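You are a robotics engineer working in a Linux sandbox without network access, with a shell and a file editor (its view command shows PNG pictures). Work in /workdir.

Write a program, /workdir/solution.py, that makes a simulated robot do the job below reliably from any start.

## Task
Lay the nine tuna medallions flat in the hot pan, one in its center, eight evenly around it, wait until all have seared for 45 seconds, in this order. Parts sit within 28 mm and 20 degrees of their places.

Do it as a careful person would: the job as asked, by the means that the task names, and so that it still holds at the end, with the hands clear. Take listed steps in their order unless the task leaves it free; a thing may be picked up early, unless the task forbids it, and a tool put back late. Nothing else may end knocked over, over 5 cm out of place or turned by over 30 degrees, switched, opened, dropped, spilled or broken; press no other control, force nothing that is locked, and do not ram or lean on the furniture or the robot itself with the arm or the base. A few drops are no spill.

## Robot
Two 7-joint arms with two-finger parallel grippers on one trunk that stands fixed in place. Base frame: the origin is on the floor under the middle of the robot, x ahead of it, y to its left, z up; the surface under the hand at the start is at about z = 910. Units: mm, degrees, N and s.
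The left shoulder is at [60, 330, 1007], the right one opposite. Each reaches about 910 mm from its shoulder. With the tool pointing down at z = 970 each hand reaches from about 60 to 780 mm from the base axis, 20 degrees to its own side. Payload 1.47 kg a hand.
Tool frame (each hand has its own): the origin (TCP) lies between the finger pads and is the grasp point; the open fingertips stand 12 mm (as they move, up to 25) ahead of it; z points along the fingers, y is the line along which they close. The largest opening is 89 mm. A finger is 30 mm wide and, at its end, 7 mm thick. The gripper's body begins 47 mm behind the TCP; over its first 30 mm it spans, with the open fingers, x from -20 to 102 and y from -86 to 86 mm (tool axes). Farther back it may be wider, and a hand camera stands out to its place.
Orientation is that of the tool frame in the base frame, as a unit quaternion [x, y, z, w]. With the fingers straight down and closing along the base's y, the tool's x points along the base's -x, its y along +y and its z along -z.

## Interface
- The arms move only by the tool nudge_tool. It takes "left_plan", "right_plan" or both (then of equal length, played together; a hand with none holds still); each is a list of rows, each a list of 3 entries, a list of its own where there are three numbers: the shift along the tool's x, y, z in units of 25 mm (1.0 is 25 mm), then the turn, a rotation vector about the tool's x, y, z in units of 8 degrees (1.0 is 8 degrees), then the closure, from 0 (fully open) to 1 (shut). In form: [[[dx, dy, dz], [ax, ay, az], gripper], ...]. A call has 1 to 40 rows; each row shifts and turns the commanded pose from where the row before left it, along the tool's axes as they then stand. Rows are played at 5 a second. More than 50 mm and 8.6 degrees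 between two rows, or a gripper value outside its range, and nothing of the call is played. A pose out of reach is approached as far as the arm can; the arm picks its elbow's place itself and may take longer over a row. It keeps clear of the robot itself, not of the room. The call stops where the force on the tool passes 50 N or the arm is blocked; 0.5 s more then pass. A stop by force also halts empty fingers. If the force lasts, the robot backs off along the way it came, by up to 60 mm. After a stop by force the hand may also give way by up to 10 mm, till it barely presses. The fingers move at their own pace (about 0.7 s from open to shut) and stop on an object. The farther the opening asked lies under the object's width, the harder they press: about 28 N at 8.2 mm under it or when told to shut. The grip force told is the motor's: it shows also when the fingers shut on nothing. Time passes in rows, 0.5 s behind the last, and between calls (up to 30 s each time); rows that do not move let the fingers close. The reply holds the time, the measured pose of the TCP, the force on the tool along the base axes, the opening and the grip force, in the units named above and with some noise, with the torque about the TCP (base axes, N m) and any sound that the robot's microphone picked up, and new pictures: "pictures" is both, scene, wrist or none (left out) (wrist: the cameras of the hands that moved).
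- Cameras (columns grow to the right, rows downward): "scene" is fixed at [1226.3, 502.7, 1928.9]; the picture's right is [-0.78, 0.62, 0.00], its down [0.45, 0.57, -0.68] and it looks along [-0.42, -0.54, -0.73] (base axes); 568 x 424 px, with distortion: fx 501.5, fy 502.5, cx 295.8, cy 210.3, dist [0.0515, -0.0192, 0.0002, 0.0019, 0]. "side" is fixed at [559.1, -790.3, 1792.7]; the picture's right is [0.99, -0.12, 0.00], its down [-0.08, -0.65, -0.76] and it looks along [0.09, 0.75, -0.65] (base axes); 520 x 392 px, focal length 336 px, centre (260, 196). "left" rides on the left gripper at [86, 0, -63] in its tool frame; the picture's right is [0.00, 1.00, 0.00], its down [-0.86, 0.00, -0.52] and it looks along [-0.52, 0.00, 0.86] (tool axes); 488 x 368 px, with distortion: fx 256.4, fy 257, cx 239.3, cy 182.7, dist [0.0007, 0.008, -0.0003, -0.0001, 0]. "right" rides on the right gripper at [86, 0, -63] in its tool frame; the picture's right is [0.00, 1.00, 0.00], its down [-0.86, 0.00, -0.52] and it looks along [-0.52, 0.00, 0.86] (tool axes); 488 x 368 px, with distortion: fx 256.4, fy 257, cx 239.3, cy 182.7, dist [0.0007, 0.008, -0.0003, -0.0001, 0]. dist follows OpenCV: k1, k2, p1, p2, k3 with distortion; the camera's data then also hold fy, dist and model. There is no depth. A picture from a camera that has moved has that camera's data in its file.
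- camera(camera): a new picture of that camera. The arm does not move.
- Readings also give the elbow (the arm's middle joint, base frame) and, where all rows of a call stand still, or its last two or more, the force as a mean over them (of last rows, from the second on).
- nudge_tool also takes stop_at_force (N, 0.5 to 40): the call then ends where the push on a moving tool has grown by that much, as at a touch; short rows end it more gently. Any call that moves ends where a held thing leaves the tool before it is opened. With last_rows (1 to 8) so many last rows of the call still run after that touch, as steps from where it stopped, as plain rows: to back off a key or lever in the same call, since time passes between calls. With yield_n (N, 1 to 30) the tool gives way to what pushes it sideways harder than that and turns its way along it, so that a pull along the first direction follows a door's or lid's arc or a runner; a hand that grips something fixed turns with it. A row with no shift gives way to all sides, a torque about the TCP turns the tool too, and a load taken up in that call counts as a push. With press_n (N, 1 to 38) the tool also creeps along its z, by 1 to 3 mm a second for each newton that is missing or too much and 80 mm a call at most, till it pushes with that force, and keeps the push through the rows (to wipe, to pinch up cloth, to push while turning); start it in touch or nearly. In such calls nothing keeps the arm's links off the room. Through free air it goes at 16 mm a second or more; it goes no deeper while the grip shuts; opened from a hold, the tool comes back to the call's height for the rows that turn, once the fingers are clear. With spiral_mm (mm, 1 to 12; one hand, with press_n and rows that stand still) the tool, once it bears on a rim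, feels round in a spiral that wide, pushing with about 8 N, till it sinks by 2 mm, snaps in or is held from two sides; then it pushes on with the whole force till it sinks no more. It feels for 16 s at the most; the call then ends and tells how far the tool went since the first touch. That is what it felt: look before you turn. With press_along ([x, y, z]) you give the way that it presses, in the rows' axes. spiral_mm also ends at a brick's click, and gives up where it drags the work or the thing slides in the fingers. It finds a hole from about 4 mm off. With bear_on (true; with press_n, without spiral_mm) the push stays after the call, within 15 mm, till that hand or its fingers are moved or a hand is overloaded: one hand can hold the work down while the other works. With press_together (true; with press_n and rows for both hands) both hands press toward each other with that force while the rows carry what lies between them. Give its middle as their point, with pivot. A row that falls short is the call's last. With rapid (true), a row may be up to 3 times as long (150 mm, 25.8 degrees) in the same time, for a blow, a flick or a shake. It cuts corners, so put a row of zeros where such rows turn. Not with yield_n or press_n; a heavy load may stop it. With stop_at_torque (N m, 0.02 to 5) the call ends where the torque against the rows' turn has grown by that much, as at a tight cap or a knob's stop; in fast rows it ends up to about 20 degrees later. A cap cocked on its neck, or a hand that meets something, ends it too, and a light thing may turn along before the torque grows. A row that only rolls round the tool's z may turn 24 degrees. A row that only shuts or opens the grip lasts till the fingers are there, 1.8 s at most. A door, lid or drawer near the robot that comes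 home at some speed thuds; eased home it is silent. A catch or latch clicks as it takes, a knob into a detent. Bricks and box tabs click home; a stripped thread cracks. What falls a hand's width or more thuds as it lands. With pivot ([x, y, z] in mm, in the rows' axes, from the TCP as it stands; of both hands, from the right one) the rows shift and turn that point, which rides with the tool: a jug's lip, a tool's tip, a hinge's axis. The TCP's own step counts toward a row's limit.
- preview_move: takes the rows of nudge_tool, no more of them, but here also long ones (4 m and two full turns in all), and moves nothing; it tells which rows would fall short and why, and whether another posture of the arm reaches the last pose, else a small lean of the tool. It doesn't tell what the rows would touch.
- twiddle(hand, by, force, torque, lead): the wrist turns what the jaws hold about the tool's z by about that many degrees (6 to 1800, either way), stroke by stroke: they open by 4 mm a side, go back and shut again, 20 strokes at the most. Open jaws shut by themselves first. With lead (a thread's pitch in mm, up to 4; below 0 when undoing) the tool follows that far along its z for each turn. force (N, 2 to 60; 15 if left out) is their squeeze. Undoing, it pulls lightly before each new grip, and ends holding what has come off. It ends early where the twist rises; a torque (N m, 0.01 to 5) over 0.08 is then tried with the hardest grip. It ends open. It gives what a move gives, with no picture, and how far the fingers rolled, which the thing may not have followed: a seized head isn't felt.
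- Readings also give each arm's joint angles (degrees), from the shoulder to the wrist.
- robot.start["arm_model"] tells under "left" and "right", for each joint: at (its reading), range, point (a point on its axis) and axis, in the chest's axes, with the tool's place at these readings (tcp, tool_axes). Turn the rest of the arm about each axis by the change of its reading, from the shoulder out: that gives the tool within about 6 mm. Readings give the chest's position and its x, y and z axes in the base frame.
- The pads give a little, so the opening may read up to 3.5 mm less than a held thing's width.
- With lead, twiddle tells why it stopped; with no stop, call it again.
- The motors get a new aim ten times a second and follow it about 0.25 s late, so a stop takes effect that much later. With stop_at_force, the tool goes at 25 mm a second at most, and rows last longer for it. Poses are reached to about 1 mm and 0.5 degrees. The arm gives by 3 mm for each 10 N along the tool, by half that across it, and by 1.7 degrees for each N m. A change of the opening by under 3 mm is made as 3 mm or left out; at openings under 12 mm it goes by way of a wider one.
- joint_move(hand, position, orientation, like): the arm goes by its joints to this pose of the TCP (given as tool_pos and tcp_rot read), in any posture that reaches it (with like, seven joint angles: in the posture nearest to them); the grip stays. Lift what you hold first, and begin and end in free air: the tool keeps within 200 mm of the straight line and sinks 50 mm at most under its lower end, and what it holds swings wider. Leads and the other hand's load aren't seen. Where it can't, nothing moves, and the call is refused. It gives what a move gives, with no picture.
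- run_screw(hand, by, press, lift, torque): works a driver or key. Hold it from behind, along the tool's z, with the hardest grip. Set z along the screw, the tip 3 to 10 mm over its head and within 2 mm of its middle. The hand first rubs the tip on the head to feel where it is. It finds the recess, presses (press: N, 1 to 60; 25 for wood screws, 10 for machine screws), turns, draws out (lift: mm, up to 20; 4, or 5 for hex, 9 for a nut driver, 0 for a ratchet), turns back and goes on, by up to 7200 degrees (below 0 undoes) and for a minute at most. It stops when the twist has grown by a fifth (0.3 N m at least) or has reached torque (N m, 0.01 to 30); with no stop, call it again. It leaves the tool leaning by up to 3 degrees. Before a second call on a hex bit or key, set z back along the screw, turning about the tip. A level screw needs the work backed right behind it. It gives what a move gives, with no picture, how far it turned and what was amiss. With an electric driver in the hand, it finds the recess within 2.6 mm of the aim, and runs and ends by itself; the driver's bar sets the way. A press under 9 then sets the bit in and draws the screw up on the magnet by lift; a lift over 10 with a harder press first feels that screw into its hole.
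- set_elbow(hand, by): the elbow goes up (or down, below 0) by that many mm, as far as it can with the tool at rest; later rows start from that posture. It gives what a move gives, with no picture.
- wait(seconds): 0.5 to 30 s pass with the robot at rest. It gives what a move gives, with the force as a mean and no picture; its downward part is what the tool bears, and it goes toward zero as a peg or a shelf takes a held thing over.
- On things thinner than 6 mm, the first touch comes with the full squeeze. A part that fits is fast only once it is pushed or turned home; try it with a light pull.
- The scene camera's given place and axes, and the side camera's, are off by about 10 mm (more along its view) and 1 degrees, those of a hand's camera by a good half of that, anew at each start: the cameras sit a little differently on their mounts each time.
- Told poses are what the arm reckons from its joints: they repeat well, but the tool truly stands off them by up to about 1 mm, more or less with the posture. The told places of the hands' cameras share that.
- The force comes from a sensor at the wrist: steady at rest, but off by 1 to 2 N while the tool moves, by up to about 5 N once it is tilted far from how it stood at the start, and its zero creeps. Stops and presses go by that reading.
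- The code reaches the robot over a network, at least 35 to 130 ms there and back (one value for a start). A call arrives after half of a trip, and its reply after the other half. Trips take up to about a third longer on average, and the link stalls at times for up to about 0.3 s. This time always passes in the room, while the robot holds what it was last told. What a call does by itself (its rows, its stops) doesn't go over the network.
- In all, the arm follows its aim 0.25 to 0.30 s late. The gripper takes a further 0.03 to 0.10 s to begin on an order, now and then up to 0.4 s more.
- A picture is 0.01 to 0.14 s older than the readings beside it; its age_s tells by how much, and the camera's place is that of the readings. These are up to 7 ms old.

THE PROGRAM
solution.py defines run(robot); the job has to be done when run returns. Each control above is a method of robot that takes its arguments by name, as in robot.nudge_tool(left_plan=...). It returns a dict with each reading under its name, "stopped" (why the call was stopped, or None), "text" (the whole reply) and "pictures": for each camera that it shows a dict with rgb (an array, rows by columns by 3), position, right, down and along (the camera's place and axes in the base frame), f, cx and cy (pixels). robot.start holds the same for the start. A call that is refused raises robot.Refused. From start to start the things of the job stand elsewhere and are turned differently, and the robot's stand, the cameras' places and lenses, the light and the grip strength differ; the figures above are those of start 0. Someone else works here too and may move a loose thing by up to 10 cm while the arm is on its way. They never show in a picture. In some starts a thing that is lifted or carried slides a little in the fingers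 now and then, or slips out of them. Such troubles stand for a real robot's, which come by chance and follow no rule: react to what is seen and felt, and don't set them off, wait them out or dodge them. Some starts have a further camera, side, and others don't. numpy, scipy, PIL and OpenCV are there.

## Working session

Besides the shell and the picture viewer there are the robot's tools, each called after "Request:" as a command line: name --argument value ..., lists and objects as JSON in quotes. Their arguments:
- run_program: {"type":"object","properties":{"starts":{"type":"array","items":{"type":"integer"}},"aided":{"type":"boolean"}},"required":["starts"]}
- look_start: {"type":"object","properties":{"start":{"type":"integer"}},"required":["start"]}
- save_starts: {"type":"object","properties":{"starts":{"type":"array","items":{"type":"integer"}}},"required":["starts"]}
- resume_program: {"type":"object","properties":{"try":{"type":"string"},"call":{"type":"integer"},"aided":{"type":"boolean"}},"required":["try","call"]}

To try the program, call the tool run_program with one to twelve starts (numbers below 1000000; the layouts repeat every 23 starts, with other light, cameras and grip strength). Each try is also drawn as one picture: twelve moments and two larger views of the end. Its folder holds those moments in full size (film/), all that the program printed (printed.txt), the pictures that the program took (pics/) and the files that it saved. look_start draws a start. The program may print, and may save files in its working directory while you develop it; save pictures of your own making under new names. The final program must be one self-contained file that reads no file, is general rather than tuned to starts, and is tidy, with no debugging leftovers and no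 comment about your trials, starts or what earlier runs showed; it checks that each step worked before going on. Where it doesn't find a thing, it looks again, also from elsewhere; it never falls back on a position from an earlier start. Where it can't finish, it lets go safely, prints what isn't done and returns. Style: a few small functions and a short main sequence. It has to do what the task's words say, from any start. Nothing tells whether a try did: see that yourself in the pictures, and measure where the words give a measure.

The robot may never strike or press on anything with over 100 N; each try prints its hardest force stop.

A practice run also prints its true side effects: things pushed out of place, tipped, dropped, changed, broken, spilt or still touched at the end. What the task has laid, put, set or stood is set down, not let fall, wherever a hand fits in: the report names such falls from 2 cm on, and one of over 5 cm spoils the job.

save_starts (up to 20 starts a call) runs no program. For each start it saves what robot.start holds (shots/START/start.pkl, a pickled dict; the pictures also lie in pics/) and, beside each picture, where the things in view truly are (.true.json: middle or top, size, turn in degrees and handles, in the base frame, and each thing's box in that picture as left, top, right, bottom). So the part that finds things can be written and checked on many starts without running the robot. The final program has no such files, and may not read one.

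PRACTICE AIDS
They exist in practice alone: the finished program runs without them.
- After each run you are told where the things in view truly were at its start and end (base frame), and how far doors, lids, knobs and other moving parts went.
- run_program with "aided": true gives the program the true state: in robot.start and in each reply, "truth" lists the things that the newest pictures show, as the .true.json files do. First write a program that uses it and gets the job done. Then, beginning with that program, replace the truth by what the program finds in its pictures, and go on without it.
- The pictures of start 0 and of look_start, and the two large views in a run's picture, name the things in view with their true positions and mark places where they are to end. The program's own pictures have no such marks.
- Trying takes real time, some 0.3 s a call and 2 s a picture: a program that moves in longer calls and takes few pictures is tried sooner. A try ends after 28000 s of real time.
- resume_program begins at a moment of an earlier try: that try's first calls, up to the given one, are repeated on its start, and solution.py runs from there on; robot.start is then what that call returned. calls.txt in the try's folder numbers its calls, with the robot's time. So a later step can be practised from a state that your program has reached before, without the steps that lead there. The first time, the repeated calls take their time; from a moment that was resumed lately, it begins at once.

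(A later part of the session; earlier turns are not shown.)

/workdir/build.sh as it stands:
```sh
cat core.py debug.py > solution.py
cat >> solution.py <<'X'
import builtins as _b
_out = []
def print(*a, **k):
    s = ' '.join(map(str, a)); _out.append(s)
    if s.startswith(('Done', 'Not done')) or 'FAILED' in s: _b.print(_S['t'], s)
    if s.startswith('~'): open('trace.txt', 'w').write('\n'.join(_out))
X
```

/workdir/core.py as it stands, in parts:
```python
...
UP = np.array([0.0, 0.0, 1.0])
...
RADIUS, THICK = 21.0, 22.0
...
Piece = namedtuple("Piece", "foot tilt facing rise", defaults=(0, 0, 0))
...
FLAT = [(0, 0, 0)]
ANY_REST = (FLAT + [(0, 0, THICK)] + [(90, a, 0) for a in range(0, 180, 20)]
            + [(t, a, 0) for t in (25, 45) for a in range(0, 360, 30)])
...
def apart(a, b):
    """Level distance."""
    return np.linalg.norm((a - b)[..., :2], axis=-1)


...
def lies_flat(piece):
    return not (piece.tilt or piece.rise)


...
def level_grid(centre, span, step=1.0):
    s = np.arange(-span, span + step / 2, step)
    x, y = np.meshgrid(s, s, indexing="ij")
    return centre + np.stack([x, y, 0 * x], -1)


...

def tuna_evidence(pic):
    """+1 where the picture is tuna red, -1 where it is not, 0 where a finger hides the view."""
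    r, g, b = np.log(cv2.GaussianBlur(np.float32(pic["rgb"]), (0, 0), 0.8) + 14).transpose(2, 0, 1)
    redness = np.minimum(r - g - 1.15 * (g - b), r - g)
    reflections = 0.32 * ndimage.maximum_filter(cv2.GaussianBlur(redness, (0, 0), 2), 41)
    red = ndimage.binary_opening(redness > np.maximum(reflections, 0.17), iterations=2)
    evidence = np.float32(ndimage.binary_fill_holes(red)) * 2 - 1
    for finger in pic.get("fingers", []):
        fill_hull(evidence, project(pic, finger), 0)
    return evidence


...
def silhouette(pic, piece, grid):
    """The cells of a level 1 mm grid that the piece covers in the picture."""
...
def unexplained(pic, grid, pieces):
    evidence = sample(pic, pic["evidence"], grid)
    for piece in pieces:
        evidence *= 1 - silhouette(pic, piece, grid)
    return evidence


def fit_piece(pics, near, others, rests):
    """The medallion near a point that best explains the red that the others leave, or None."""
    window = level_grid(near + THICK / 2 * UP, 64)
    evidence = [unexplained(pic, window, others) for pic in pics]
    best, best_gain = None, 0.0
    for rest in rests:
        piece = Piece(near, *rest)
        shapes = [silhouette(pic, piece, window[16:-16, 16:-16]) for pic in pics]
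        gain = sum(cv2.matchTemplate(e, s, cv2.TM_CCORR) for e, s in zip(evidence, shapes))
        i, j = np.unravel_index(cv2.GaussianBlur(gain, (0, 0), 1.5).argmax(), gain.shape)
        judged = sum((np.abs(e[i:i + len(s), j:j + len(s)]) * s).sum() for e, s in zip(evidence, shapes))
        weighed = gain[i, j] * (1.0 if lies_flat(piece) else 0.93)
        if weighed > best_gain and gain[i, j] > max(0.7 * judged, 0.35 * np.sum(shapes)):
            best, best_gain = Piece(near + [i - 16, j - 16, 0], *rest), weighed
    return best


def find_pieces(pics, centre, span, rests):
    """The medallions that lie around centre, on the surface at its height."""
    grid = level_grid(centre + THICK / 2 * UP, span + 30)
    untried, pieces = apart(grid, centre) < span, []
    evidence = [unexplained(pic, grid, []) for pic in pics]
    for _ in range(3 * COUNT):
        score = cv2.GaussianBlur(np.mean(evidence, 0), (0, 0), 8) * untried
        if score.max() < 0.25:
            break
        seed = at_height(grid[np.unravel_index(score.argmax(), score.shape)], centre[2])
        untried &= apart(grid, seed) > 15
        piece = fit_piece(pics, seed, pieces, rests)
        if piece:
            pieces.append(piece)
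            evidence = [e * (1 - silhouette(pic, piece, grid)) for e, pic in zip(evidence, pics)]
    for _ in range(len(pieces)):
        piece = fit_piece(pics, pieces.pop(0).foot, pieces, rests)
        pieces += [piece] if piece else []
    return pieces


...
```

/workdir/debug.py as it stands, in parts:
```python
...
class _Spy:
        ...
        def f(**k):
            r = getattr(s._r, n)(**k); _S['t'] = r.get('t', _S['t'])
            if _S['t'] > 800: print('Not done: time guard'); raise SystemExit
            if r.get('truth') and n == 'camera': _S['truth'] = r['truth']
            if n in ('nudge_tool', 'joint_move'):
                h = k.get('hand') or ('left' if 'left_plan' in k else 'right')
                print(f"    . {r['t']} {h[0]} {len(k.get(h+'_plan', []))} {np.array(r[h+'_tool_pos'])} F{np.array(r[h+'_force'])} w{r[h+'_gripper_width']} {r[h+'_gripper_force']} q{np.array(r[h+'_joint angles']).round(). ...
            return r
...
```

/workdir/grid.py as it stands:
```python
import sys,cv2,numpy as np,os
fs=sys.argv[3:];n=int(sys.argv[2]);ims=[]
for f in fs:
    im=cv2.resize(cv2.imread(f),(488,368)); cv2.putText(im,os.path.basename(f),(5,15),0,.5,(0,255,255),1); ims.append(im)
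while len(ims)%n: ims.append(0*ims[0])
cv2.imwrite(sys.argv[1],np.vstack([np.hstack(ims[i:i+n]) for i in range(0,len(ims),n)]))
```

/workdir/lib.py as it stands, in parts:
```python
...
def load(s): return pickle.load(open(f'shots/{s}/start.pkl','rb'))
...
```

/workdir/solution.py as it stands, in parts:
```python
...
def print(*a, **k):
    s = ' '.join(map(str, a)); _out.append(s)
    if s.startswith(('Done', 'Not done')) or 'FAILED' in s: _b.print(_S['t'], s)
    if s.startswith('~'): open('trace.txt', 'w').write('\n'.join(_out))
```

Request:
run_program --starts '[0,13,8]' --aided true

```text
start 0: the program ran to its end; ended at 32 s after 21 calls; force stops 0; side effects: none; picture: runs/012_start0/film.png
truly, at the start (base frame, mm): tuna medallion middle [463.0, -35.0, 925.0], turned 91.0 degrees; tuna medallion middle [462.0, 41.0, 925.0], turned 131.0 degrees; tuna medallion middle [462.0, 117.0, 925.0], turned 171.0 degrees; tuna medallion middle [391.0, -36.0, 925.0], turned -149.0 degrees; tuna medallion middle [390.0, 40.0, 925.0], turned -109.0 degrees; tuna medallion middle [390.0, 116.0, 925.0], turned -69.0 degrees; tuna medallion middle [319.0, -37.0, 925.0], turned -29.0 degrees; tuna medallion middle [318.0, 39.0, 925.0], turned 11.0 degrees; tuna medallion middle [318.0, 115.0, 925.0], turned 51.0 degrees; saute pan middle [942.0, 56.0, 993.0], turned 38.0 degrees; medallion tray middle [390.0, 40.0, 915.0], turned 91.0 degrees; turner middle [570.0, 0.0, 920.0], turned -84.0 degrees; tongs middle [610.0, -315.0, 925.0], turned 94.0 degrees
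truly, at the end (base frame, mm): tuna medallion middle [463.0, -35.0, 925.0], turned 91.0 degrees; tuna medallion middle [462.0, 41.0, 925.0], turned 131.0 degrees; tuna medallion middle [462.0, 117.0, 925.0], turned 171.0 degrees; tuna medallion middle [391.0, -36.0, 925.0], turned -149.0 degrees; tuna medallion middle [390.0, 40.0, 925.0], turned -109.0 degrees; tuna medallion middle [390.0, 116.0, 925.0], turned -69.0 degrees; tuna medallion middle [319.0, -37.0, 925.0], turned -29.0 degrees; tuna medallion middle [318.0, 39.0, 925.0], turned 11.0 degrees; tuna medallion middle [318.0, 115.0, 925.0], turned 51.0 degrees; saute pan middle [942.0, 56.0, 993.0], turned 38.0 degrees; timer dial middle [580.0, -574.0, 941.0], turned to 0.0 degrees (shut 0.0, open 240.0); kitchen timer middle [580.0, -600.0, 921.0], turned 90.0 degrees; timer start button middle [596.0, -629.0, 934.0], slid to -0.0 (shut 0.0, open 2.0); tongs middle [610.0, -315.0, 925.0], turned 94.0 degrees; pilot igniter button middle [708.0, -475.0, 923.0], slid to -0.0 (shut 0.0, open 5.0)
truly, parts that move: timer dial turns from 0 (shut) to 240 (open) degrees: 0 at the start, 0 to 0 on the way, 0 at the end; timer start button slides from 0 (shut) to 2 (open) mm: -0 at the start, -0 to -0 on the way, -0 at the end; pilot igniter button slides from 0 (shut) to 5 (open) mm: -0 at the start, -0 to -0 on the way, -0 at the end
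27.5 Not done: the medallions are not all laid and seared, as the left camera's pictures of the tray do not agree.

start 13: the program ran to its end; ended at 33 s after 21 calls; force stops 0; side effects: none; picture: runs/012_start13/film.png
truly, at the start (base frame, mm): tuna medallion middle [450.0, -127.0, 925.0], turned 95.0 degrees; tuna medallion middle [443.0, -51.0, 925.0], turned 135.0 degrees; tuna medallion middle [436.0, 24.0, 925.0], turned 175.0 degrees; tuna medallion middle [379.0, -134.0, 925.0], turned -145.0 degrees; tuna medallion middle [372.0, -58.0, 925.0], turned -105.0 degrees; tuna medallion middle [365.0, 18.0, 925.0], turned -65.0 degrees; tuna medallion middle [307.0, -140.0, 925.0], turned -25.0 degrees; tuna medallion middle [300.0, -65.0, 925.0], turned 15.0 degrees; tuna medallion middle [293.0, 11.0, 925.0], turned 55.0 degrees; saute pan middle [942.0, 6.0, 993.0], turned 38.0 degrees; medallion tray middle [372.0, -58.0, 915.0], turned 95.0 degrees; turner middle [570.0, -50.0, 920.0], turned -84.0 degrees
truly, at the end (base frame, mm): tuna medallion middle [450.0, -127.0, 925.0], turned 95.0 degrees; tuna medallion middle [443.0, -51.0, 925.0], turned 135.0 degrees; tuna medallion middle [436.0, 24.0, 925.0], turned 175.0 degrees; tuna medallion middle [379.0, -134.0, 925.0], turned -145.0 degrees; tuna medallion middle [372.0, -58.0, 925.0], turned -105.0 degrees; tuna medallion middle [365.0, 18.0, 925.0], turned -65.0 degrees; tuna medallion middle [307.0, -140.0, 925.0], turned -25.0 degrees; tuna medallion middle [300.0, -65.0, 925.0], turned 15.0 degrees; tuna medallion middle [293.0, 11.0, 925.0], turned 55.0 degrees; saute pan middle [942.0, 6.0, 993.0], turned 38.0 degrees; timer dial middle [580.0, -624.0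, 941.0], turned to 0.0 degrees (shut 0.0, open 240.0); kitchen timer middle [580.0, -650.0, 921.0], turned 90.0 degrees; timer start button middle [596.0, -679.0, 934.0], slid to -0.0 (shut 0.0, open 2.0); tongs middle [610.0, -365.0, 925.0], turned 94.0 degrees; pilot igniter button middle [708.0, -525.0, 923.0], slid to -0.0 (shut 0.0, open 5.0)
truly, parts that move: timer dial turns from 0 (shut) to 240 (open) degrees: 0 at the start, 0 to 0 on the way, 0 at the end; timer start button slides from 0 (shut) to 2 (open) mm: -0 at the start, -0 to -0 on the way, -0 at the end; pilot igniter button slides from 0 (shut) to 5 (open) mm: -0 at the start, -0 to -0 on the way, -0 at the end
27.9 Not done: the medallions are not all laid and seared, as the left camera's pictures of the tray do not agree.

start 8: the program ran to its end; ended at 804 s after 555 calls; force stops 0; side effects: none; picture: runs/012_start8/film.png
truly, at the start (base frame, mm): tuna medallion middle [714.0, -147.0, 925.0], turned -175.0 degrees; tuna medallion middle [639.0, -153.0, 925.0], turned -135.0 degrees; tuna medallion middle [563.0, -159.0, 925.0], turned -95.0 degrees; tuna medallion middle [720.0, -219.0, 925.0], turned -55.0 degrees; tuna medallion middle [645.0, -225.0, 925.0], turned -15.0 degrees; tuna medallion middle [569.0, -231.0, 925.0], turned 25.0 degrees; tuna medallion middle [726.0, -290.0, 925.0], turned 65.0 degrees; tuna medallion middle [650.0, -297.0, 925.0], turned 105.0 degrees; tuna medallion middle [575.0, -303.0, 925.0], turned 145.0 degrees; saute pan middle [644.0, 342.0, 993.0], turned 128.0 degrees
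truly, at the end (base frame, mm): tuna medallion middle [688.0, -162.0, 925.0], turned -177.0 degrees; tuna medallion middle [639.0, -153.0, 925.0], turned -135.0 degrees; tuna medallion middle [563.0, -159.0, 925.0], turned -95.0 degrees; tuna medallion middle [703.0, 267.0, 947.0], turned -31.0 degrees; tuna medallion middle [645.0, -225.0, 925.0], turned -15.0 degrees; tuna medallion middle [569.0, -231.0, 925.0], turned 25.0 degrees; tuna medallion middle [726.0, -290.0, 925.0], turned 65.0 degrees; tuna medallion middle [650.0, -297.0, 925.0], turned 105.0 degrees; tuna medallion middle [575.0, -303.0, 925.0], turned 145.0 degrees; saute pan middle [644.0, 342.0, 993.0], turned 128.0 degrees; turner middle [700.0, -30.0, 920.0], turned 6.0 degrees; medallion tray middle [645.0, -225.0, 915.0], turned -175.0 degrees; tongs middle [1015.0, 10.0, 925.0], turned -176.0 degrees
truly, parts that move: oven temperature dial turns from 0 (shut) to 260 (open) degrees: 0 at the start, 0 to 0 on the way, 0 at the end; pilot igniter button slides from 0 (shut) to 5 (open) mm: -0 at the start, -0 to -0 on the way, -0 at the end; oven mode dial turns from 0 (shut) to 270 (open) degrees: 0 at the start, 0 to 0 on the way, 0 at the end; left burner knob turns from 0 (shut) to 180 (open) degrees: 0 at the start, 0 to 0 on the way, 0 at the end
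803.8 Not done: time guard
```

```bash
cd /workdir; head -16 runs/012_start0/trace.txt | cut -c1-170; head -12 runs/009_start0/trace.txt | cut -c1-170;  head -90 runs/012_start8/trace.txt | cut -c1-220
```

```text
> 0 prepare
    . 3.4 l 0 [ 387.1  559.8 1196.9] F[ 0.1 -0.4 -0.3] w88.7 0.0 q[-36 -17  -2  99   6  90 -38] 
    . 6.3 r 0 [ 387.5 -559.9 1196.6] F[0.1 0.  0.2] w88.7 0.1 q[-36 -17  -2  99   6  91 -38] 
> 6.3 calibrate left
    . 10.1 l 16 [ 461.2  165.3 1062.7] F[-0.3 -0.4 -0.4] w88.7 0.1 q[  -2    6    2  103   41  100 -125] 
    . 11.8 l 5 [ 386.7  134.  1142.7] F[-0.4  0.2 -0.4] w88.7 0.0 q[ -4 -27  13 119  36  85 -86] 
    . 13.8 l 5 [ 381.1   51.2 1074.8] F[-0.3 -0.1  0.1] w88.7 0.1 q[-10 -20  41 115  16  77 -39] 
    . 17.1 l 9 [ 468.1  160.5 1062.1] F[ 0.3 -0.4 -0.1] w88.7 0.0 q[ -10    7   10  102   41   99 -125] 
    . 19.0 l 5 [ 394.   127.  1143.5] F[ 0.  -0.5 -0.4] w88.7 0.1 q[-11 -27  19 117  38  86 -88] 
    . 20.8 l 5 [ 388.    46.7 1073.5] F[ 0.  -0.4 -0.2] w88.7 0.0 q[-18 -20  48 113  18  78 -40] 
    . 24.0 l 9 [ 469.2  159.4 1063.7] F[ 0.  -0.7 -0.6] w88.7 0.1 q[ -16    8   18  102   40   98 -124] 
    . 25.7 l 5 [ 395.8  126.9 1142.8] F[-0.2 -0.3 -0.8] w88.7 0.0 q[-19 -27  24 117  41  88 -90] 
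    . 27.5 l 5 [ 388.4   46.3 1074.6] F[-0.2 -0.2 -0.2] w88.7 0.1 q[-28 -25  55 112  24  80 -46] 
Not done: the medallions are not all laid and seared, as the left camera's pictures of the tray do not agree.
    . 32.4 l 13 [ 389.1  558.9 1197.6] F[-0.1 -0.3  0. ] w88.7 0.1 q[-53 -18  11  98  10  91 -42] 
~~~
> 0 prepare
    . 3.5 l 0 [ 387.5  559.9 1196.7] F[ 0.1 -0.3 -0.5] w88.7 0.0 q[-36 -17  -2  98   6  91 -38] 
    . 6.4 r 0 [ 387.5 -559.5 1197. ] F[-0.2  0.   0.1] w88.7 0.0 q[-36 -17  -2  99   6  91 -38] 
> 6.4 calibrate left
    . 10.2 l 16 [ 461.8  166.2 1062.6] F[ 0.2  0.3 -0.5] w88.7 0.1 q[  -3    6    2  103   41  100 -125] 
    . 12.1 l 5 [ 387.3  134.  1142.8] F[-0.4 -0.2 -0.3] w88.7 0.1 q[ -4 -27  13 119  36  86 -87] 
    . 13.9 l 5 [ 380.1   52.9 1073.9] F[-0.2 -0.3 -0.1] w88.7 0.1 q[-10 -20  42 115  16  77 -39] 
< calibrate pan [858.    0.  935.5] 9: (319,-36 e1)(319,39 e1)(319,114 e2)(391,-36 e0)(461,40 e2)(461,115 e3)(391,40 e1)(390,114 e2)(462,-36 e2) [ 0.5  2.6 -1.4  0.1  0.2
    . 18.6 l 13 [ 387.8  559.5 1195.7] F[-0.2 -0.7 -0.3] w88.7 0.0 q[-36 -17  -2  99   6  91 -38] 
> 18.6 calibrate right
    . 22.9 r 17 [ 473.8  -69.5 1061.9] F[ 0.6 -0.3  0.2] w88.7 0.1 q[   1   15   12   92   41   97 -120] 
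    . 24.7 r 5 [ 398.4  -47.4 1142.3] F[ 0.5 -0.1  0.1] w88.7 0.0 q[  4 -17  17 111  35  80 -82] 
> 0 prepare
    . 3.5 l 0 [ 387.6  559.9 1197. ] F[0.  0.1 0. ] w88.8 0.1 q[-36 -17  -2  99   6  90 -38] 
    . 6.4 r 0 [ 387.2 -559.9 1197.1] F[ 0.3  0.2 -0.2] w88.8 0.1 q[-36 -18  -2  99   6  90 -38] 
> 6.4 calibrate right
    . 9.5 r 12 [ 621.9 -367.4 1062.8] F[-0.3  0.1 -0.2] w88.8 0.1 q[ -23   22    0   83   48   91 -111] 
    . 11.2 r 5 [ 588.1 -297.7 1143.2] F[ 0.3  0.1 -0.9] w88.8 0.1 q[-11  -4   4 101  28  69 -66] 
    . 12.9 r 5 [ 632.7 -231.8 1074.5] F[-0.6  0.6  0.5] w88.8 0.1 q[  1  18  10  78  -2  80 -16] 
< calibrate pan [702.  267.  935.5] 6: (642,-154 e3)(729,-291 e3)(723,-219 e3)(647,-226 e2)(578,-303 e3)(717,-147 e3) [ 1.8 -3.1  1.2 -0.2 -0.3 -0.3]
    . 16.6 r 11 [ 388.7 -560.7 1194.2] F[ 0.1  0.1 -0.3] w88.8 0.1 q[-20 -18 -15  99   2  90 -34] 
> 16.6 calibrate left
    . 20.6 l 17 [ 600.5  -89.3 1061.9] F[ 0.6 -0.3  0.2] w88.8 0.1 q[  4  20  32  97  41  34 -71] 
    . 22.4 l 5 [ 579.2 -161.9 1142.4] F[ 0.6  0.  -0.1] w88.8 0.0 q[37 28 11 62 -7 60  3] 
    . 24.0 l 4 [ 578.6 -203.2 1060.4] F[ 0.3 -0.3 -0.6] w88.8 0.1 q[ 49  43   2  47 -15  68  34] 
< calibrate pan [702.  267.  935.5] 4: (578,-301 e3)(652,-294 e3)(645,-223 e2)(727,-287 e3) [ 1.2  1.7  2.3 -0.2 -0.5  0.4]
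    . 28.4 l 14 [ 573.1  357.9 1161. ] F[ 0.4 -0.1 -0.4] w88.8 0.0 q[ 30 -21 -36 118  24  46 -55] 
> 28.4 check_pan left
    . 30.0 l 3 [ 607.9  330.3 1058.9] F[ 0.6 -0.2 -0.1] w88.8 0.1 q[ 37 -11 -42 126  40  33 -69] 
< check_pan pan [704.  267.  935.5] 4: (578,-301 e3)(652,-294 e3)(645,-223 e2)(727,-287 e3) 
< prepare pan [704.  267.  935.5] 4: (578,-301 e3)(652,-294 e3)(645,-223 e2)(727,-287 e3) [77.4 -9.5 -0. ]
> 30.0 recount [ 643.8 -226.1  914. ]
> 30.0 survey [ 643.8 -226.1  914. ]
    . 34.9 l 9 [ 386.9  558.7 1196.8] F[ 0.2 -0.1 -0.2] w88.8 0.1 q[  4 -22 -31  99  -7  90 -26] 
    . 37.9 r 12 [ 622.5 -368.8 1063.2] F[-0.5  0.2  0.7] w88.8 0.0 q[ -11   23  -16   83   53   95 -114] 
    . 39.6 r 5 [ 587.8 -297.7 1141.5] F[ 0.  -0.1 -0.1] w88.8 0.0 q[  6  -4 -11 101  26  68 -64] 
    . 41.4 r 5 [ 633.6 -230.7 1074.3] F[ 0.8 -0.1  0.4] w88.8 0.2 q[ 14  18  -6  78   4  80 -19] 
< survey pan [704.  267.  935.5] 7: (569,-163 ODD(45, 150, 0) e7)(642,-154 e3)(728,-291 e2)(647,-226 e2)(723,-219 e3)(578,-303 e3)(717,-147 e3) 
> 41.4 survey [704.  267.  935.5]
    . 46.4 r 11 [ 387.5 -559.  1196.1] F[ 0.4 -0.1  0.1] w88.8 0.0 q[ -5 -20 -25  99  -4  90 -30] 
    . 49.8 l 10 [ 639.   394.9 1084.4] F[ 0.7 -0.3 -0.1] w88.8 0.1 q[  15   20  -48   91   64   88 -106] 
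    . 51.5 l 5 [ 628.6  319.2 1165.4] F[ 0.3  0.3 -0.2] w88.8 0.1 q[ 41   0 -46  95  21  63 -45] 
    . 53.4 l 5 [ 692.6  267.8 1093.9] F[ 0.1  0.2 -0.2] w88.8 0.0 q[ 26  39 -43  49  27  94 -14] 
< survey pan [705.  266.  935.5] 7: (569,-163 ODD(45, 150, 0) e7)(642,-154 e3)(728,-291 e2)(647,-226 e2)(723,-219 e3)(578,-303 e3)(717,-147 e3) 
> 53.4 survey [ 583. -237.  925.]
    . 57.4 l 11 [ 389.7  558.7 1198.4] F[-0.1  0.   0. ] w88.8 0.2 q[ 35 -32 -47  97 -22  95 -14] 
    . 60.6 r 13 [ 583.2 -383.1 1075.8] F[-0.4  0.   0.6] w88.8 0.0 q[   0   24  -35   81   56  108 -123] 
    . 62.4 r 5 [ 538.8 -314.9 1154.3] F[-0.2  0.3  0.1] w88.8 0.1 q[ 20 -10 -28 103  23  75 -71] 
    . 64.1 r 5 [ 574.4 -243.5 1084.6] F[-0.2 -0.1  0.6] w88.8 0.0 q[ 24   5 -17  94   4  77 -28] 
< survey pan [705.  266.  935.5] 9: (728,-291 e2)(566,-160 e3)(653,-297 e3)(641,-154 e2)(573,-233 ODD(90, 160, 0) e4)(578,-303 e3)(647,-225 e2)(717,-147 e3)(723,-219 e3) 
> 64.1 topple 1: (573,-233 ODD(90, 160, 0) e4)
> 64.1 stroke right  
    . 67.8 r 6 [ 615.6 -241.5 1016.5] F[0.1 0.  0. ] w14.0 0.1 q[ 15  13 -15  96  25  69 -86] 
    . 70.4 r 10 [ 616.5 -242.2  973.1] F[ 0.1 -0.3  0.6] w14.0 0.0 q[ 15  14 -14 101  26  63 -89] 
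    . 74.6 r 18 [ 551.5 -219.2  973. ] F[ 0.2 -0.1  0. ] w14.0 0.0 q[ 18   2 -13 116  23  58 -85] 
    . 75.8 r 3 [ 551.3 -219.9 1033.2] F[ 0.2  0.2 -0.3] w14.0 0.0 q[ 17   0 -13 109  21  67 -81] 
> 75.8 recount [ 573. -233.  914.]
> 75.8 survey [ 573. -233.  914.]
    . 78.2 r 5 [ 574.8 -376.4 1063.5] F[-0.1  0.5  0.1] w88.8 0.0 q[  -7   20  -24   86   50  103 -122] 
    . 79.9 r 5 [ 528.9 -312.9 1143. ] F[ 0.1  0.2 -0.2] w88.4 0.1 q[  7 -11 -16 107  26  75 -74] 
    . 82.4 r 5 [ 563.6 -240.3 1074.3] F[0.2 0.4 0.4] w88.8 0.1 q[ 11   2  -2  98   2  75 -27] 
< survey pan [705.  266.  935.5] 8: (566,-160 e3)(653,-297 e3)(729,-290 e3)(577,-303 e2)(644,-227 ODD(90, 140, 0) e2)(641,-154 e2)(718,-146 e4)(723,-219 e3) 
> 82.4 survey [ 643.8 -226.1  914. ]
    . 86.8 r 8 [ 623.7 -369.7 1062.2] F[-0.2  0.1 -0.1] w88.4 0.0 q[ -11   23  -16   83   53   94 -114] 
    . 88.6 r 5 [ 586.6 -296.9 1143.1] F[ 0.2 -0.2 -0.1] w88.8 0.1 q[  5  -4 -11 100  26  69 -65] 
    . 90.4 r 5 [ 633.8 -231.3 1073.8] F[0.2 0.4 0. ] w88.4 0.1 q[ 14  17  -6  78   3  80 -19] 
< survey pan [705.  266.  935.5] 8: (569,-163 ODD(45, 150, 0) e7)(642,-154 e3)(729,-291 e3)(723,-219 e3)(647,-226 e2)(578,-303 e3)(653,-295 ODD(90, 120, 0) e3)(717,-147 e3) 
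> 90.4 survey [705.  266.  935.5]
    . 95.2 r 11 [ 389.4 -560.4 1196.4] F[ 0.3  0.5 -0.3] w88.8 0.1 q[ -5 -19 -26  98  -3  90 -31] 
    . 98.7 l 10 [ 640.4  397.5 1084.8] F[ 0.6 -0.2 -0.1] w88.8 0.0 q[ 96 -56 -86  95 -13  62 -63] 
    . 100.4 l 5 [ 629.5  318.9 1164.1] F[ 0.7  0.1 -0.2] w88.8 0.1 q[ 93 -24 -82  95 -12  61 -24] 
    . 102.9 l 5 [ 693.9  267.2 1096.6] F[ 0.  -0.2  0.2] w88.8 0.0 q[ 161  -42 -126   48  -35   97   10] 
< survey pan [705.  266.  935.5] 8: (569,-163 ODD(45, 150, 0) e7)(642,-154 e3)(729,-291 e3)(723,-219 e3)(647,-226 e2)(578,-303 e3)(653,-295 ODD(90, 120, 0) e3)(717,-147 e3) 
> 102.9 survey [ 568. -501.  925.]
    . 106.9 l 11 [ 389.8  557.3 1196.4] F[-0.2  0.   0.1] w88.8 0.1 q[  98   21 -148   98   19   94  -49] 
    . 111.6 l 0 [ 387.8  559.5 1196.5] F[0.  0.  0.1] w88.8 0.1 q[-36 -17  -2  99   6  91 -38] 
    . 114.1 r 9 [ 499.2 -628.9 1074.8] F[ 0.3  0.7 -0.6] w88.8 0.0 q[ -20   29  -49   79   62  113 -124] 
    . 115.8 r 5 [ 490.9 -548.7 1155.2] F[ 0.2  0.4 -0.1] w88.4 0.1 q[ 11 -13 -45 103  19  74 -68] 
    . 117.5 r 5 [ 556.  -502.8 1084.9] F[ 0.1 -0.2  0.5] w88.8 0.0 q[ 13   7 -36  92   6  78 -30] 
< survey pan [705.  266.  935.5] 8: (569,-163 ODD(45, 150, 0) e7)(642,-154 e3)(729,-291 e3)(723,-219 e3)(647,-226 e2)(578,-303 e3)(653,-295 ODD(90, 120, 0) e3)(717,-147 e3) 
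> 117.5 survey [919.  45. 925.]
    . 121.0 r 13 [ 831.8  -70.5 1071.8] F[-0.1  0.3 -0.8] w88.4 0.1 q[ 15  50  -8  45  47  53 -60] 
    . 122.6 r 4 [ 784.6  -13.9 1123.2] F[0.  0.3 0.2] w88.8 0.0 q[ 43  39 -32  62  30  40 -14] 
    . 124.3 r 4 [ 797.1   47.4 1038.3] F[0.3 0.3 0. ] w88.8 0.1 q[ 55  59 -51  53  20  37  30] 
< survey pan [705.  266.  935.5] 8: (569,-163 ODD(45, 150, 0) e7)(642,-154 e3)(729,-291 e3)(723,-219 e3)(647,-226 e2)(578,-303 e3)(653,-295 ODD(90, 120, 0) e3)(717,-147 e3) 
> 124.3 survey [1051.   39.  925.]
    . 127.2 r 7 [ 858.  -106.7 1060.5] F[ 0.2  0.4 -0.1] w88.8 0.1 q[  6  51   7  48  42  44 -63] 
    . 129.5 r 4 [ 862.7  -33.1 1094.9] F[0.1 0.4 0.1] w88.8 0.1 q[ 30  52 -21  47  26  28 -12] 
    . 131.2 r 4 [ 837.8   14.  1018.7] F[ 0.3  0.9 -0.5] w88.8 0.0 q[ 50  65 -53  48  19  32  35] 
< survey pan [705.  266.  935.5] 8: (569,-163 ODD(45, 150, 0) e7)(642,-154 e3)(729,-291 e3)(723,-219 e3)(647,-226 e2)(578,-303 e3)(653,-295 ODD(90, 120, 0) e3)(717,-147 e3) 
> 131.2 survey [1120.   33.  925.]
    . 134.2 r 7 [ 863.9 -124.1 1062. ] F[0.2 0.5 0.3] w88.8 0.1 q[  2  52  14  46  34  44 -60] 
    . 136.5 r 4 [ 869.2  -53.4 1094.3] F[0.1 0.4 0. ] w88.8 0.1 q[ 27  51 -16  49  20  26  -9] 
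    . 138.1 r 4 [ 848.   -11.4 1018.8] F[ 0.2  0.7 -0.2] w88.8 0.0 q[ 46  63 -46  49  10  30  38] 
< survey pan [705.  266.  935.5] 8: (569,-163 ODD(45, 150, 0) e7)(642,-154 e3)(729,-291 e3)(723,-219 e3)(647,-226 e2)(578,-303 e3)(653,-295 ODD(90, 120, 0) e3)(717,-147 e3) 
> 138.1 survey [674.4  19.9 924.8]
    . 141.3 r 10 [ 631.7 -117.  1074.3] F[-0.3  0.4 -0.2] w88.8 0.1 q[-25  11  36 103  48  53 -89] 
    . 143.1 r 5 [ 609.   -43.9 1154.2] F[ 0.1  0.4 -0.2] w88.8 0.1 q[ -8   8  36  89   5  55 -18] 
    . 145.4 r 4 [ 640.3    6.4 1083.8] F[0.  0.5 0. ] w88.8 0.1 q[ 18  39  27  48 -20  87  20] 
< survey pan [705.  266.  935.5] 7: (641,-147 ODD(90, 120, 0) e6)(569,-163 ODD(45, 150, 0) e7)(729,-291 e3)(723,-219 e3)(647,-226 e2)(578,-303 e3)(653,-295 ODD(90, 120, 0) e3) 
> 145.4 topple 1: (641,-147 ODD(90, 120, 0) e6)
> 145.4 stroke right  
```

```bash
cd /workdir && python sl.py 012_start8 12.9 v/s1.png | tail -1; python sl.py 012_start0 13.8 v/s2.png | tail -1; python grid.py v/s3.png 1 v/s1.png v/s2.png
```

```text
12.9 [([642.0, -154.0], 0, 0, 0), ([729.0, -291.0], 0, 0, 0), ([723.0, -219.0], 0, 0, 0), ([647.0, -226.0], 0, 0, 0), ([578.0, -303.0], 0, 0, 0), ([717.0, -147.0], 0, 0, 0)]
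[]Traceback (most recent call last):
  File "/workdir/sl.py", line 22, in <module>
    t=float(sys.argv[2]); show(min(L,key=lambda e:abs(e['t']-t)),sys.argv[3])
                               ~~~^^^^^^^^^^^^^^^^^^^^^^^^^^^^^^
ValueError: min() iterable argument is empty
```

View /workdir/v/s3.png

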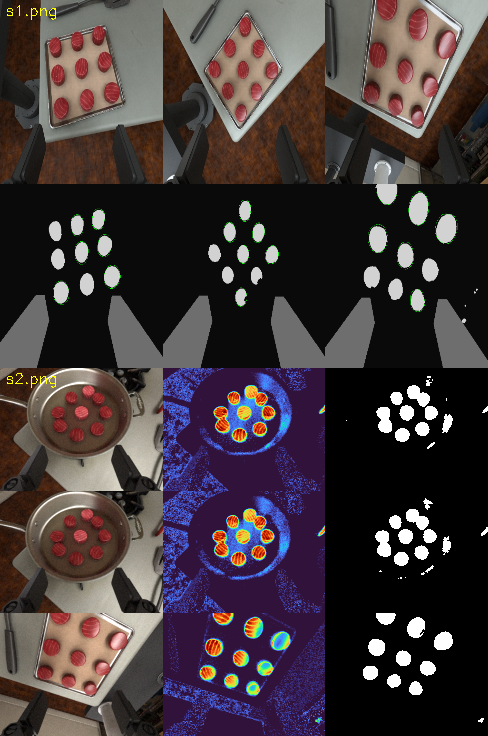

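```bash
cd /workdir && python - <<'E'
s=open('core.py').read()
def rep(a,b):
    global s
    assert s.count(a)==1,(s.count(a),a)
    s=s.replace(a,b)
def between(a,b,new):
    global s
    i=s.index(a); j=s.index(b,i)
    s=s[:i]+new+s[j:]
between('''    reflections = 0.32''','''    evidence = np.float32(ndimage''','''    mirrored = faint(redness, 0.32) & faint(np.exp(r) - np.exp(r - redness), 0.25)
    red = ndimage.binary_opening((redness > 0.17) & ~mirrored, iterations=2)
''')
rep('''def tuna_evidence(pic):''','''def faint(image, share):
    """Where the image stays under this share of its strongest value nearby."""
    return image < share * ndimage.maximum_filter(cv2.GaussianBlur(image, (0, 0), 2), 41)


def tuna_evidence(pic):''')
between('''def fit_piece(''','''def find_pieces(''','''def agreement(evidence, shape):
    """The red that the shape explains less what contradicts it, both with a little play at its edge."""
    play = cv2.getStructuringElement(cv2.MORPH_ELLIPSE, (3, 3))
    return (np.maximum(evidence, 0) * cv2.dilate(shape, play)
            + np.minimum(evidence, 0) * cv2.erode(shape, play, iterations=2)).sum()


def fit_piece(pics, near, others, rests):
    """The medallion near a point that best explains the red that the others leave, or None."""
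    window = level_grid(near + THICK / 2 * UP, 64)
    evidence = [unexplained(pic, window, others) for pic in pics]
    best, best_score = None, 0.0
    for rest in rests:
        piece = Piece(near, *rest)
        shapes = [silhouette(pic, piece, window[16:-16, 16:-16]) for pic in pics]
        gain = sum(cv2.matchTemplate(e, s, cv2.TM_CCORR) for e, s in zip(evidence, shapes))
        i, j = np.unravel_index(cv2.GaussianBlur(gain, (0, 0), 1.5).argmax(), gain.shape)
        covered = [e[i:i + len(s), j:j + len(s)] for e, s in zip(evidence, shapes)]
        score = sum(map(agreement, covered, shapes)) * (1.0 if lies_flat(piece) else 0.94)
        if score > max(best_score, 0.6 * np.sum(np.abs(covered) * shapes), 0.3 * np.sum(shapes)):
            best, best_score = Piece(near + [i - 16, j - 16, 0], *rest), score
    return best


''')
open('core.py','w').write(s)
E
cat > t7.py <<'E'
import pickle, sys, glob, numpy as np, cv2, time
import core
from core import *
from multiprocessing import Pool
def scores(pics, near, others, rests):
    window = level_grid(near + THICK / 2 * UP, 64)
    evidence = [unexplained(pic, window, others) for pic in pics]
    out=[]
    for rest in rests:
        piece = Piece(near, *rest)
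        shapes = [silhouette(pic, piece, window[16:-16, 16:-16]) for pic in pics]
        gain = sum(cv2.matchTemplate(e, s, cv2.TM_CCORR) for e, s in zip(evidence, shapes))
        i, j = np.unravel_index(cv2.GaussianBlur(gain, (0, 0), 1.5).argmax(), gain.shape)
        covered = [e[i:i + len(s), j:j + len(s)] for e, s in zip(evidence, shapes)]
        out.append((sum(map(agreement, covered, shapes)),np.sum(np.abs(covered) * shapes)))
    return np.array(out)
def one(a):
    name,e=a
    cv2.setNumThreads(1)
    pics=[dict(p,evidence=tuna_evidence(p)) for p in e['pics']]
    ps=find_pieces(pics,e['centre'],e['span'],ANY_REST)
    T=[t for t in e['truth']]
    rows=[]
    for p in ps:
        S=scores(pics,p.foot,[q for q in ps if q is not p],ANY_REST)
        t=min(T,key=lambda t:apart(np.array(t['centre']),p.foot)) if T else None
        d=apart(np.array(t['centre']),p.foot) if t else 99
        rows.append((S[0,0]/S[0,1],S[1:,0].max()/S[0,0],d,(t['tilt']>15 or t['centre'][2]-p.foot[2]>16) if d<20 else -1,not lies_flat(p)))
    miss=sum(apart(np.array(t['centre']),e['centre'])<e['span']-40 and not any(apart(np.array(t['centre']),p.foot)<12 for p in ps) for t in T)
    single=[len(find_pieces([p],e['centre'],e['span'],FLAT)) for p in pics]
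    return name,e['t'],np.array(rows,float).reshape(-1,5),miss,single
if __name__=='__main__':
    jobs=[(f.split('/')[1],e) for g in sys.argv[2:] for f in sorted(glob.glob(f'runs/{g}/log.pkl')) for e in pickle.load(open(f,'rb'))[::int(sys.argv[1])]]
    R=Pool(4).map(one,jobs)
    for n,t,r,m,s in R:
        if m or (len(r) and (r[:,4].any() or (r[:,3]==1).any() or r[:,0].min()<0.75 or r[:,1].max()>1.04)): print(n,t,len(r),'miss',m,'single',s,[x.round(2).tolist() for x in r if x[4] or x[3]==1 or x[0]<0.75 or x[1]>1.04])
    A=np.vstack([r[2] for r in R]); F=A[A[:,3]==0]
    print(len(R),'sets',len(F),'flat: cover',np.percentile(F[:,0],[0,5,50,95,100]).round(2),'odd/flat',np.percentile(F[:,1],[0,5,50,95,100]).round(3),'err',np.percentile(F[:,2],[50,95,100]).round(1))
E
nproc; time python t7.py 1 009_start0 012_start8
```

```text
2
103 sets 432 flat: cover [0.79 0.84 0.89 0.97 1.04] odd/flat [0.932 0.939 0.964 0.992 1.015] err [2.4 3.8 5. ]
real	1m12.800s
user	2m21.662s
sys	0m1.157s
```

```bash
cd /workdir && sed -i "s/> 800/> 450/" debug.py && sh build.sh
```

```text
(no output)
```

Request:
run_program --starts '[0,13,8]' --aided true

```text
start 0: the program ran to its end; ended at 345 s after 163 calls; force stops 0; side effects: none; picture: runs/013_start0/film.png
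truly, at the start (base frame, mm): tuna medallion middle [463.0, -35.0, 925.0], turned 91.0 degrees; tuna medallion middle [462.0, 41.0, 925.0], turned 131.0 degrees; tuna medallion middle [462.0, 117.0, 925.0], turned 171.0 degrees; tuna medallion middle [391.0, -36.0, 925.0], turned -149.0 degrees; tuna medallion middle [390.0, 40.0, 925.0], turned -109.0 degrees; tuna medallion middle [390.0, 116.0, 925.0], turned -69.0 degrees; tuna medallion middle [319.0, -37.0, 925.0], turned -29.0 degrees; tuna medallion middle [318.0, 39.0, 925.0], turned 11.0 degrees; tuna medallion middle [318.0, 115.0, 925.0], turned 51.0 degrees; saute pan middle [942.0, 56.0, 993.0], turned 38.0 degrees; medallion tray middle [390.0, 40.0, 915.0], turned 91.0 degrees; turner middle [570.0, 0.0, 920.0], turned -84.0 degrees; tongs middle [610.0, -315.0, 925.0], turned 94.0 degrees
truly, at the end (base frame, mm): tuna medallion middle [823.0, 63.0, 947.0], turned 164.0 degrees; tuna medallion middle [935.0, 35.0, 947.0], turned -133.0 degrees; tuna medallion middle [883.0, 72.0, 947.0], turned -131.0 degrees; tuna medallion middle [942.0, -25.0, 947.0], turned 115.0 degrees; tuna medallion middle [907.0, -74.0, 947.0], turned 140.0 degrees; tuna medallion middle [848.0, -82.0, 947.0], turned -173.0 degrees; tuna medallion middle [798.0, -47.0, 947.0], turned -117.0 degrees; tuna medallion middle [864.0, -5.0, 947.0], turned -91.0 degrees; tuna medallion middle [789.0, 14.0, 947.0], turned 147.0 degrees; saute pan middle [942.0, 56.0, 993.0], turned 38.0 degrees; timer dial middle [580.0, -574.0, 941.0], turned to 0.0 degrees (shut 0.0, open 240.0); kitchen timer middle [580.0, -600.0, 921.0], turned 90.0 degrees; timer start button middle [596.0, -629.0, 934.0], slid to -0.0 (shut 0.0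, open 2.0); tongs middle [610.0, -315.0, 925.0], turned 94.0 degrees; pilot igniter button middle [708.0, -475.0, 923.0], slid to -0.0 (shut 0.0, open 5.0)
truly, parts that move: timer dial turns from 0 (shut) to 240 (open) degrees: 0 at the start, 0 to 0 on the way, 0 at the end; timer start button slides from 0 (shut) to 2 (open) mm: -0 at the start, -0 to -0 on the way, -0 at the end; pilot igniter button slides from 0 (shut) to 5 (open) mm: -0 at the start, -0 to -0 on the way, -0 at the end; oven temperature dial turns from 0 (shut) to 260 (open) degrees: 0 at the start, 0 to 0 on the way, 0 at the end
344.9 Done: all 9 medallions lie in their places and have seared for 45 s.

start 13: the program ran to its end; ended at 332 s after 156 calls; force stops 0; side effects: none; picture: runs/013_start13/film.png
truly, at the start (base frame, mm): tuna medallion middle [450.0, -127.0, 925.0], turned 95.0 degrees; tuna medallion middle [443.0, -51.0, 925.0], turned 135.0 degrees; tuna medallion middle [436.0, 24.0, 925.0], turned 175.0 degrees; tuna medallion middle [379.0, -134.0, 925.0], turned -145.0 degrees; tuna medallion middle [372.0, -58.0, 925.0], turned -105.0 degrees; tuna medallion middle [365.0, 18.0, 925.0], turned -65.0 degrees; tuna medallion middle [307.0, -140.0, 925.0], turned -25.0 degrees; tuna medallion middle [300.0, -65.0, 925.0], turned 15.0 degrees; tuna medallion middle [293.0, 11.0, 925.0], turned 55.0 degrees; saute pan middle [942.0, 6.0, 993.0], turned 38.0 degrees; medallion tray middle [372.0, -58.0, 915.0], turned 95.0 degrees; turner middle [570.0, -50.0, 920.0], turned -84.0 degrees
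truly, at the end (base frame, mm): tuna medallion middle [921.0, -110.0, 947.0], turned -8.0 degrees; tuna medallion middle [864.0, -131.0, 947.0], turned 47.0 degrees; tuna medallion middle [942.0, -54.0, 947.0], turned 90.0 degrees; tuna medallion middle [865.0, -54.0, 947.0], turned 132.0 degrees; tuna medallion middle [810.0, 1.0, 947.0], turned 168.0 degrees; tuna medallion middle [786.0, -54.0, 947.0], turned -172.0 degrees; tuna medallion middle [920.0, 1.0, 947.0], turned -113.0 degrees; tuna medallion middle [866.0, 20.0, 947.0], turned -59.0 degrees; tuna medallion middle [807.0, -108.0, 947.0], turned -54.0 degrees; saute pan middle [942.0, 6.0, 993.0], turned 38.0 degrees; timer dial middle [580.0, -624.0, 941.0], turned to 0.0 degrees (shut 0.0, open 240.0); kitchen timer middle [580.0, -650.0, 921.0], turned 90.0 degrees; timer start button middle [596.0, -679.0, 934.0], slid to -0.0 (shut 0.0, open 2.0); tongs middle [610.0, -365.0, 925.0], turned 94.0 degrees; pilot igniter button middle [708.0, -525.0, 923.0], slid to -0.0 (shut 0.0, open 5.0)
truly, parts that move: timer dial turns from 0 (shut) to 240 (open) degrees: 0 at the start, 0 to 0 on the way, 0 at the end; timer start button slides from 0 (shut) to 2 (open) mm: -0 at the start, -0 to -0 on the way, -0 at the end; pilot igniter button slides from 0 (shut) to 5 (open) mm: -0 at the start, -0 to -0 on the way, -0 at the end; oven temperature dial turns from 0 (shut) to 260 (open) degrees: 0 at the start, 0 to 0 on the way, 0 at the end; oven mode dial turns from 0 (shut) to 270 (open) degrees: 0 at the start, 0 to 0 on the way, 0 at the end
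332.2 Done: all 9 medallions lie in their places and have seared for 45 s.

start 8: the program ran to its end; ended at 308 s after 139 calls; force stops 0; side effects: none; picture: runs/013_start8/film.png
truly, at the start (base frame, mm): tuna medallion middle [714.0, -147.0, 925.0], turned -175.0 degrees; tuna medallion middle [639.0, -153.0, 925.0], turned -135.0 degrees; tuna medallion middle [563.0, -159.0, 925.0], turned -95.0 degrees; tuna medallion middle [720.0, -219.0, 925.0], turned -55.0 degrees; tuna medallion middle [645.0, -225.0, 925.0], turned -15.0 degrees; tuna medallion middle [569.0, -231.0, 925.0], turned 25.0 degrees; tuna medallion middle [726.0, -290.0, 925.0], turned 65.0 degrees; tuna medallion middle [650.0, -297.0, 925.0], turned 105.0 degrees; tuna medallion middle [575.0, -303.0, 925.0], turned 145.0 degrees; saute pan middle [644.0, 342.0, 993.0], turned 128.0 degrees
truly, at the end (base frame, mm): tuna medallion middle [753.0, 204.0, 947.0], turned -160.0 degrees; tuna medallion middle [695.0, 187.0, 947.0], turned -173.0 degrees; tuna medallion middle [658.0, 327.0, 947.0], turned -136.0 degrees; tuna medallion middle [705.0, 265.0, 947.0], turned -31.0 degrees; tuna medallion middle [715.0, 343.0, 947.0], turned 20.0 degrees; tuna medallion middle [628.0, 275.0, 947.0], turned 37.0 degrees; tuna medallion middle [641.0, 218.0, 947.0], turned 29.0 degrees; tuna medallion middle [782.0, 258.0, 947.0], turned 136.0 degrees; tuna medallion middle [765.0, 313.0, 947.0], turned 179.0 degrees; saute pan middle [644.0, 342.0, 993.0], turned 128.0 degrees
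truly, parts that move: oven temperature dial turns from 0 (shut) to 260 (open) degrees: 0 at the start, 0 to 0 on the way, 0 at the end; oven mode dial turns from 0 (shut) to 270 (open) degrees: 0 at the start, 0 to 0 on the way, 0 at the end
307.7 Done: all 9 medallions lie in their places and have seared for 45 s.
```

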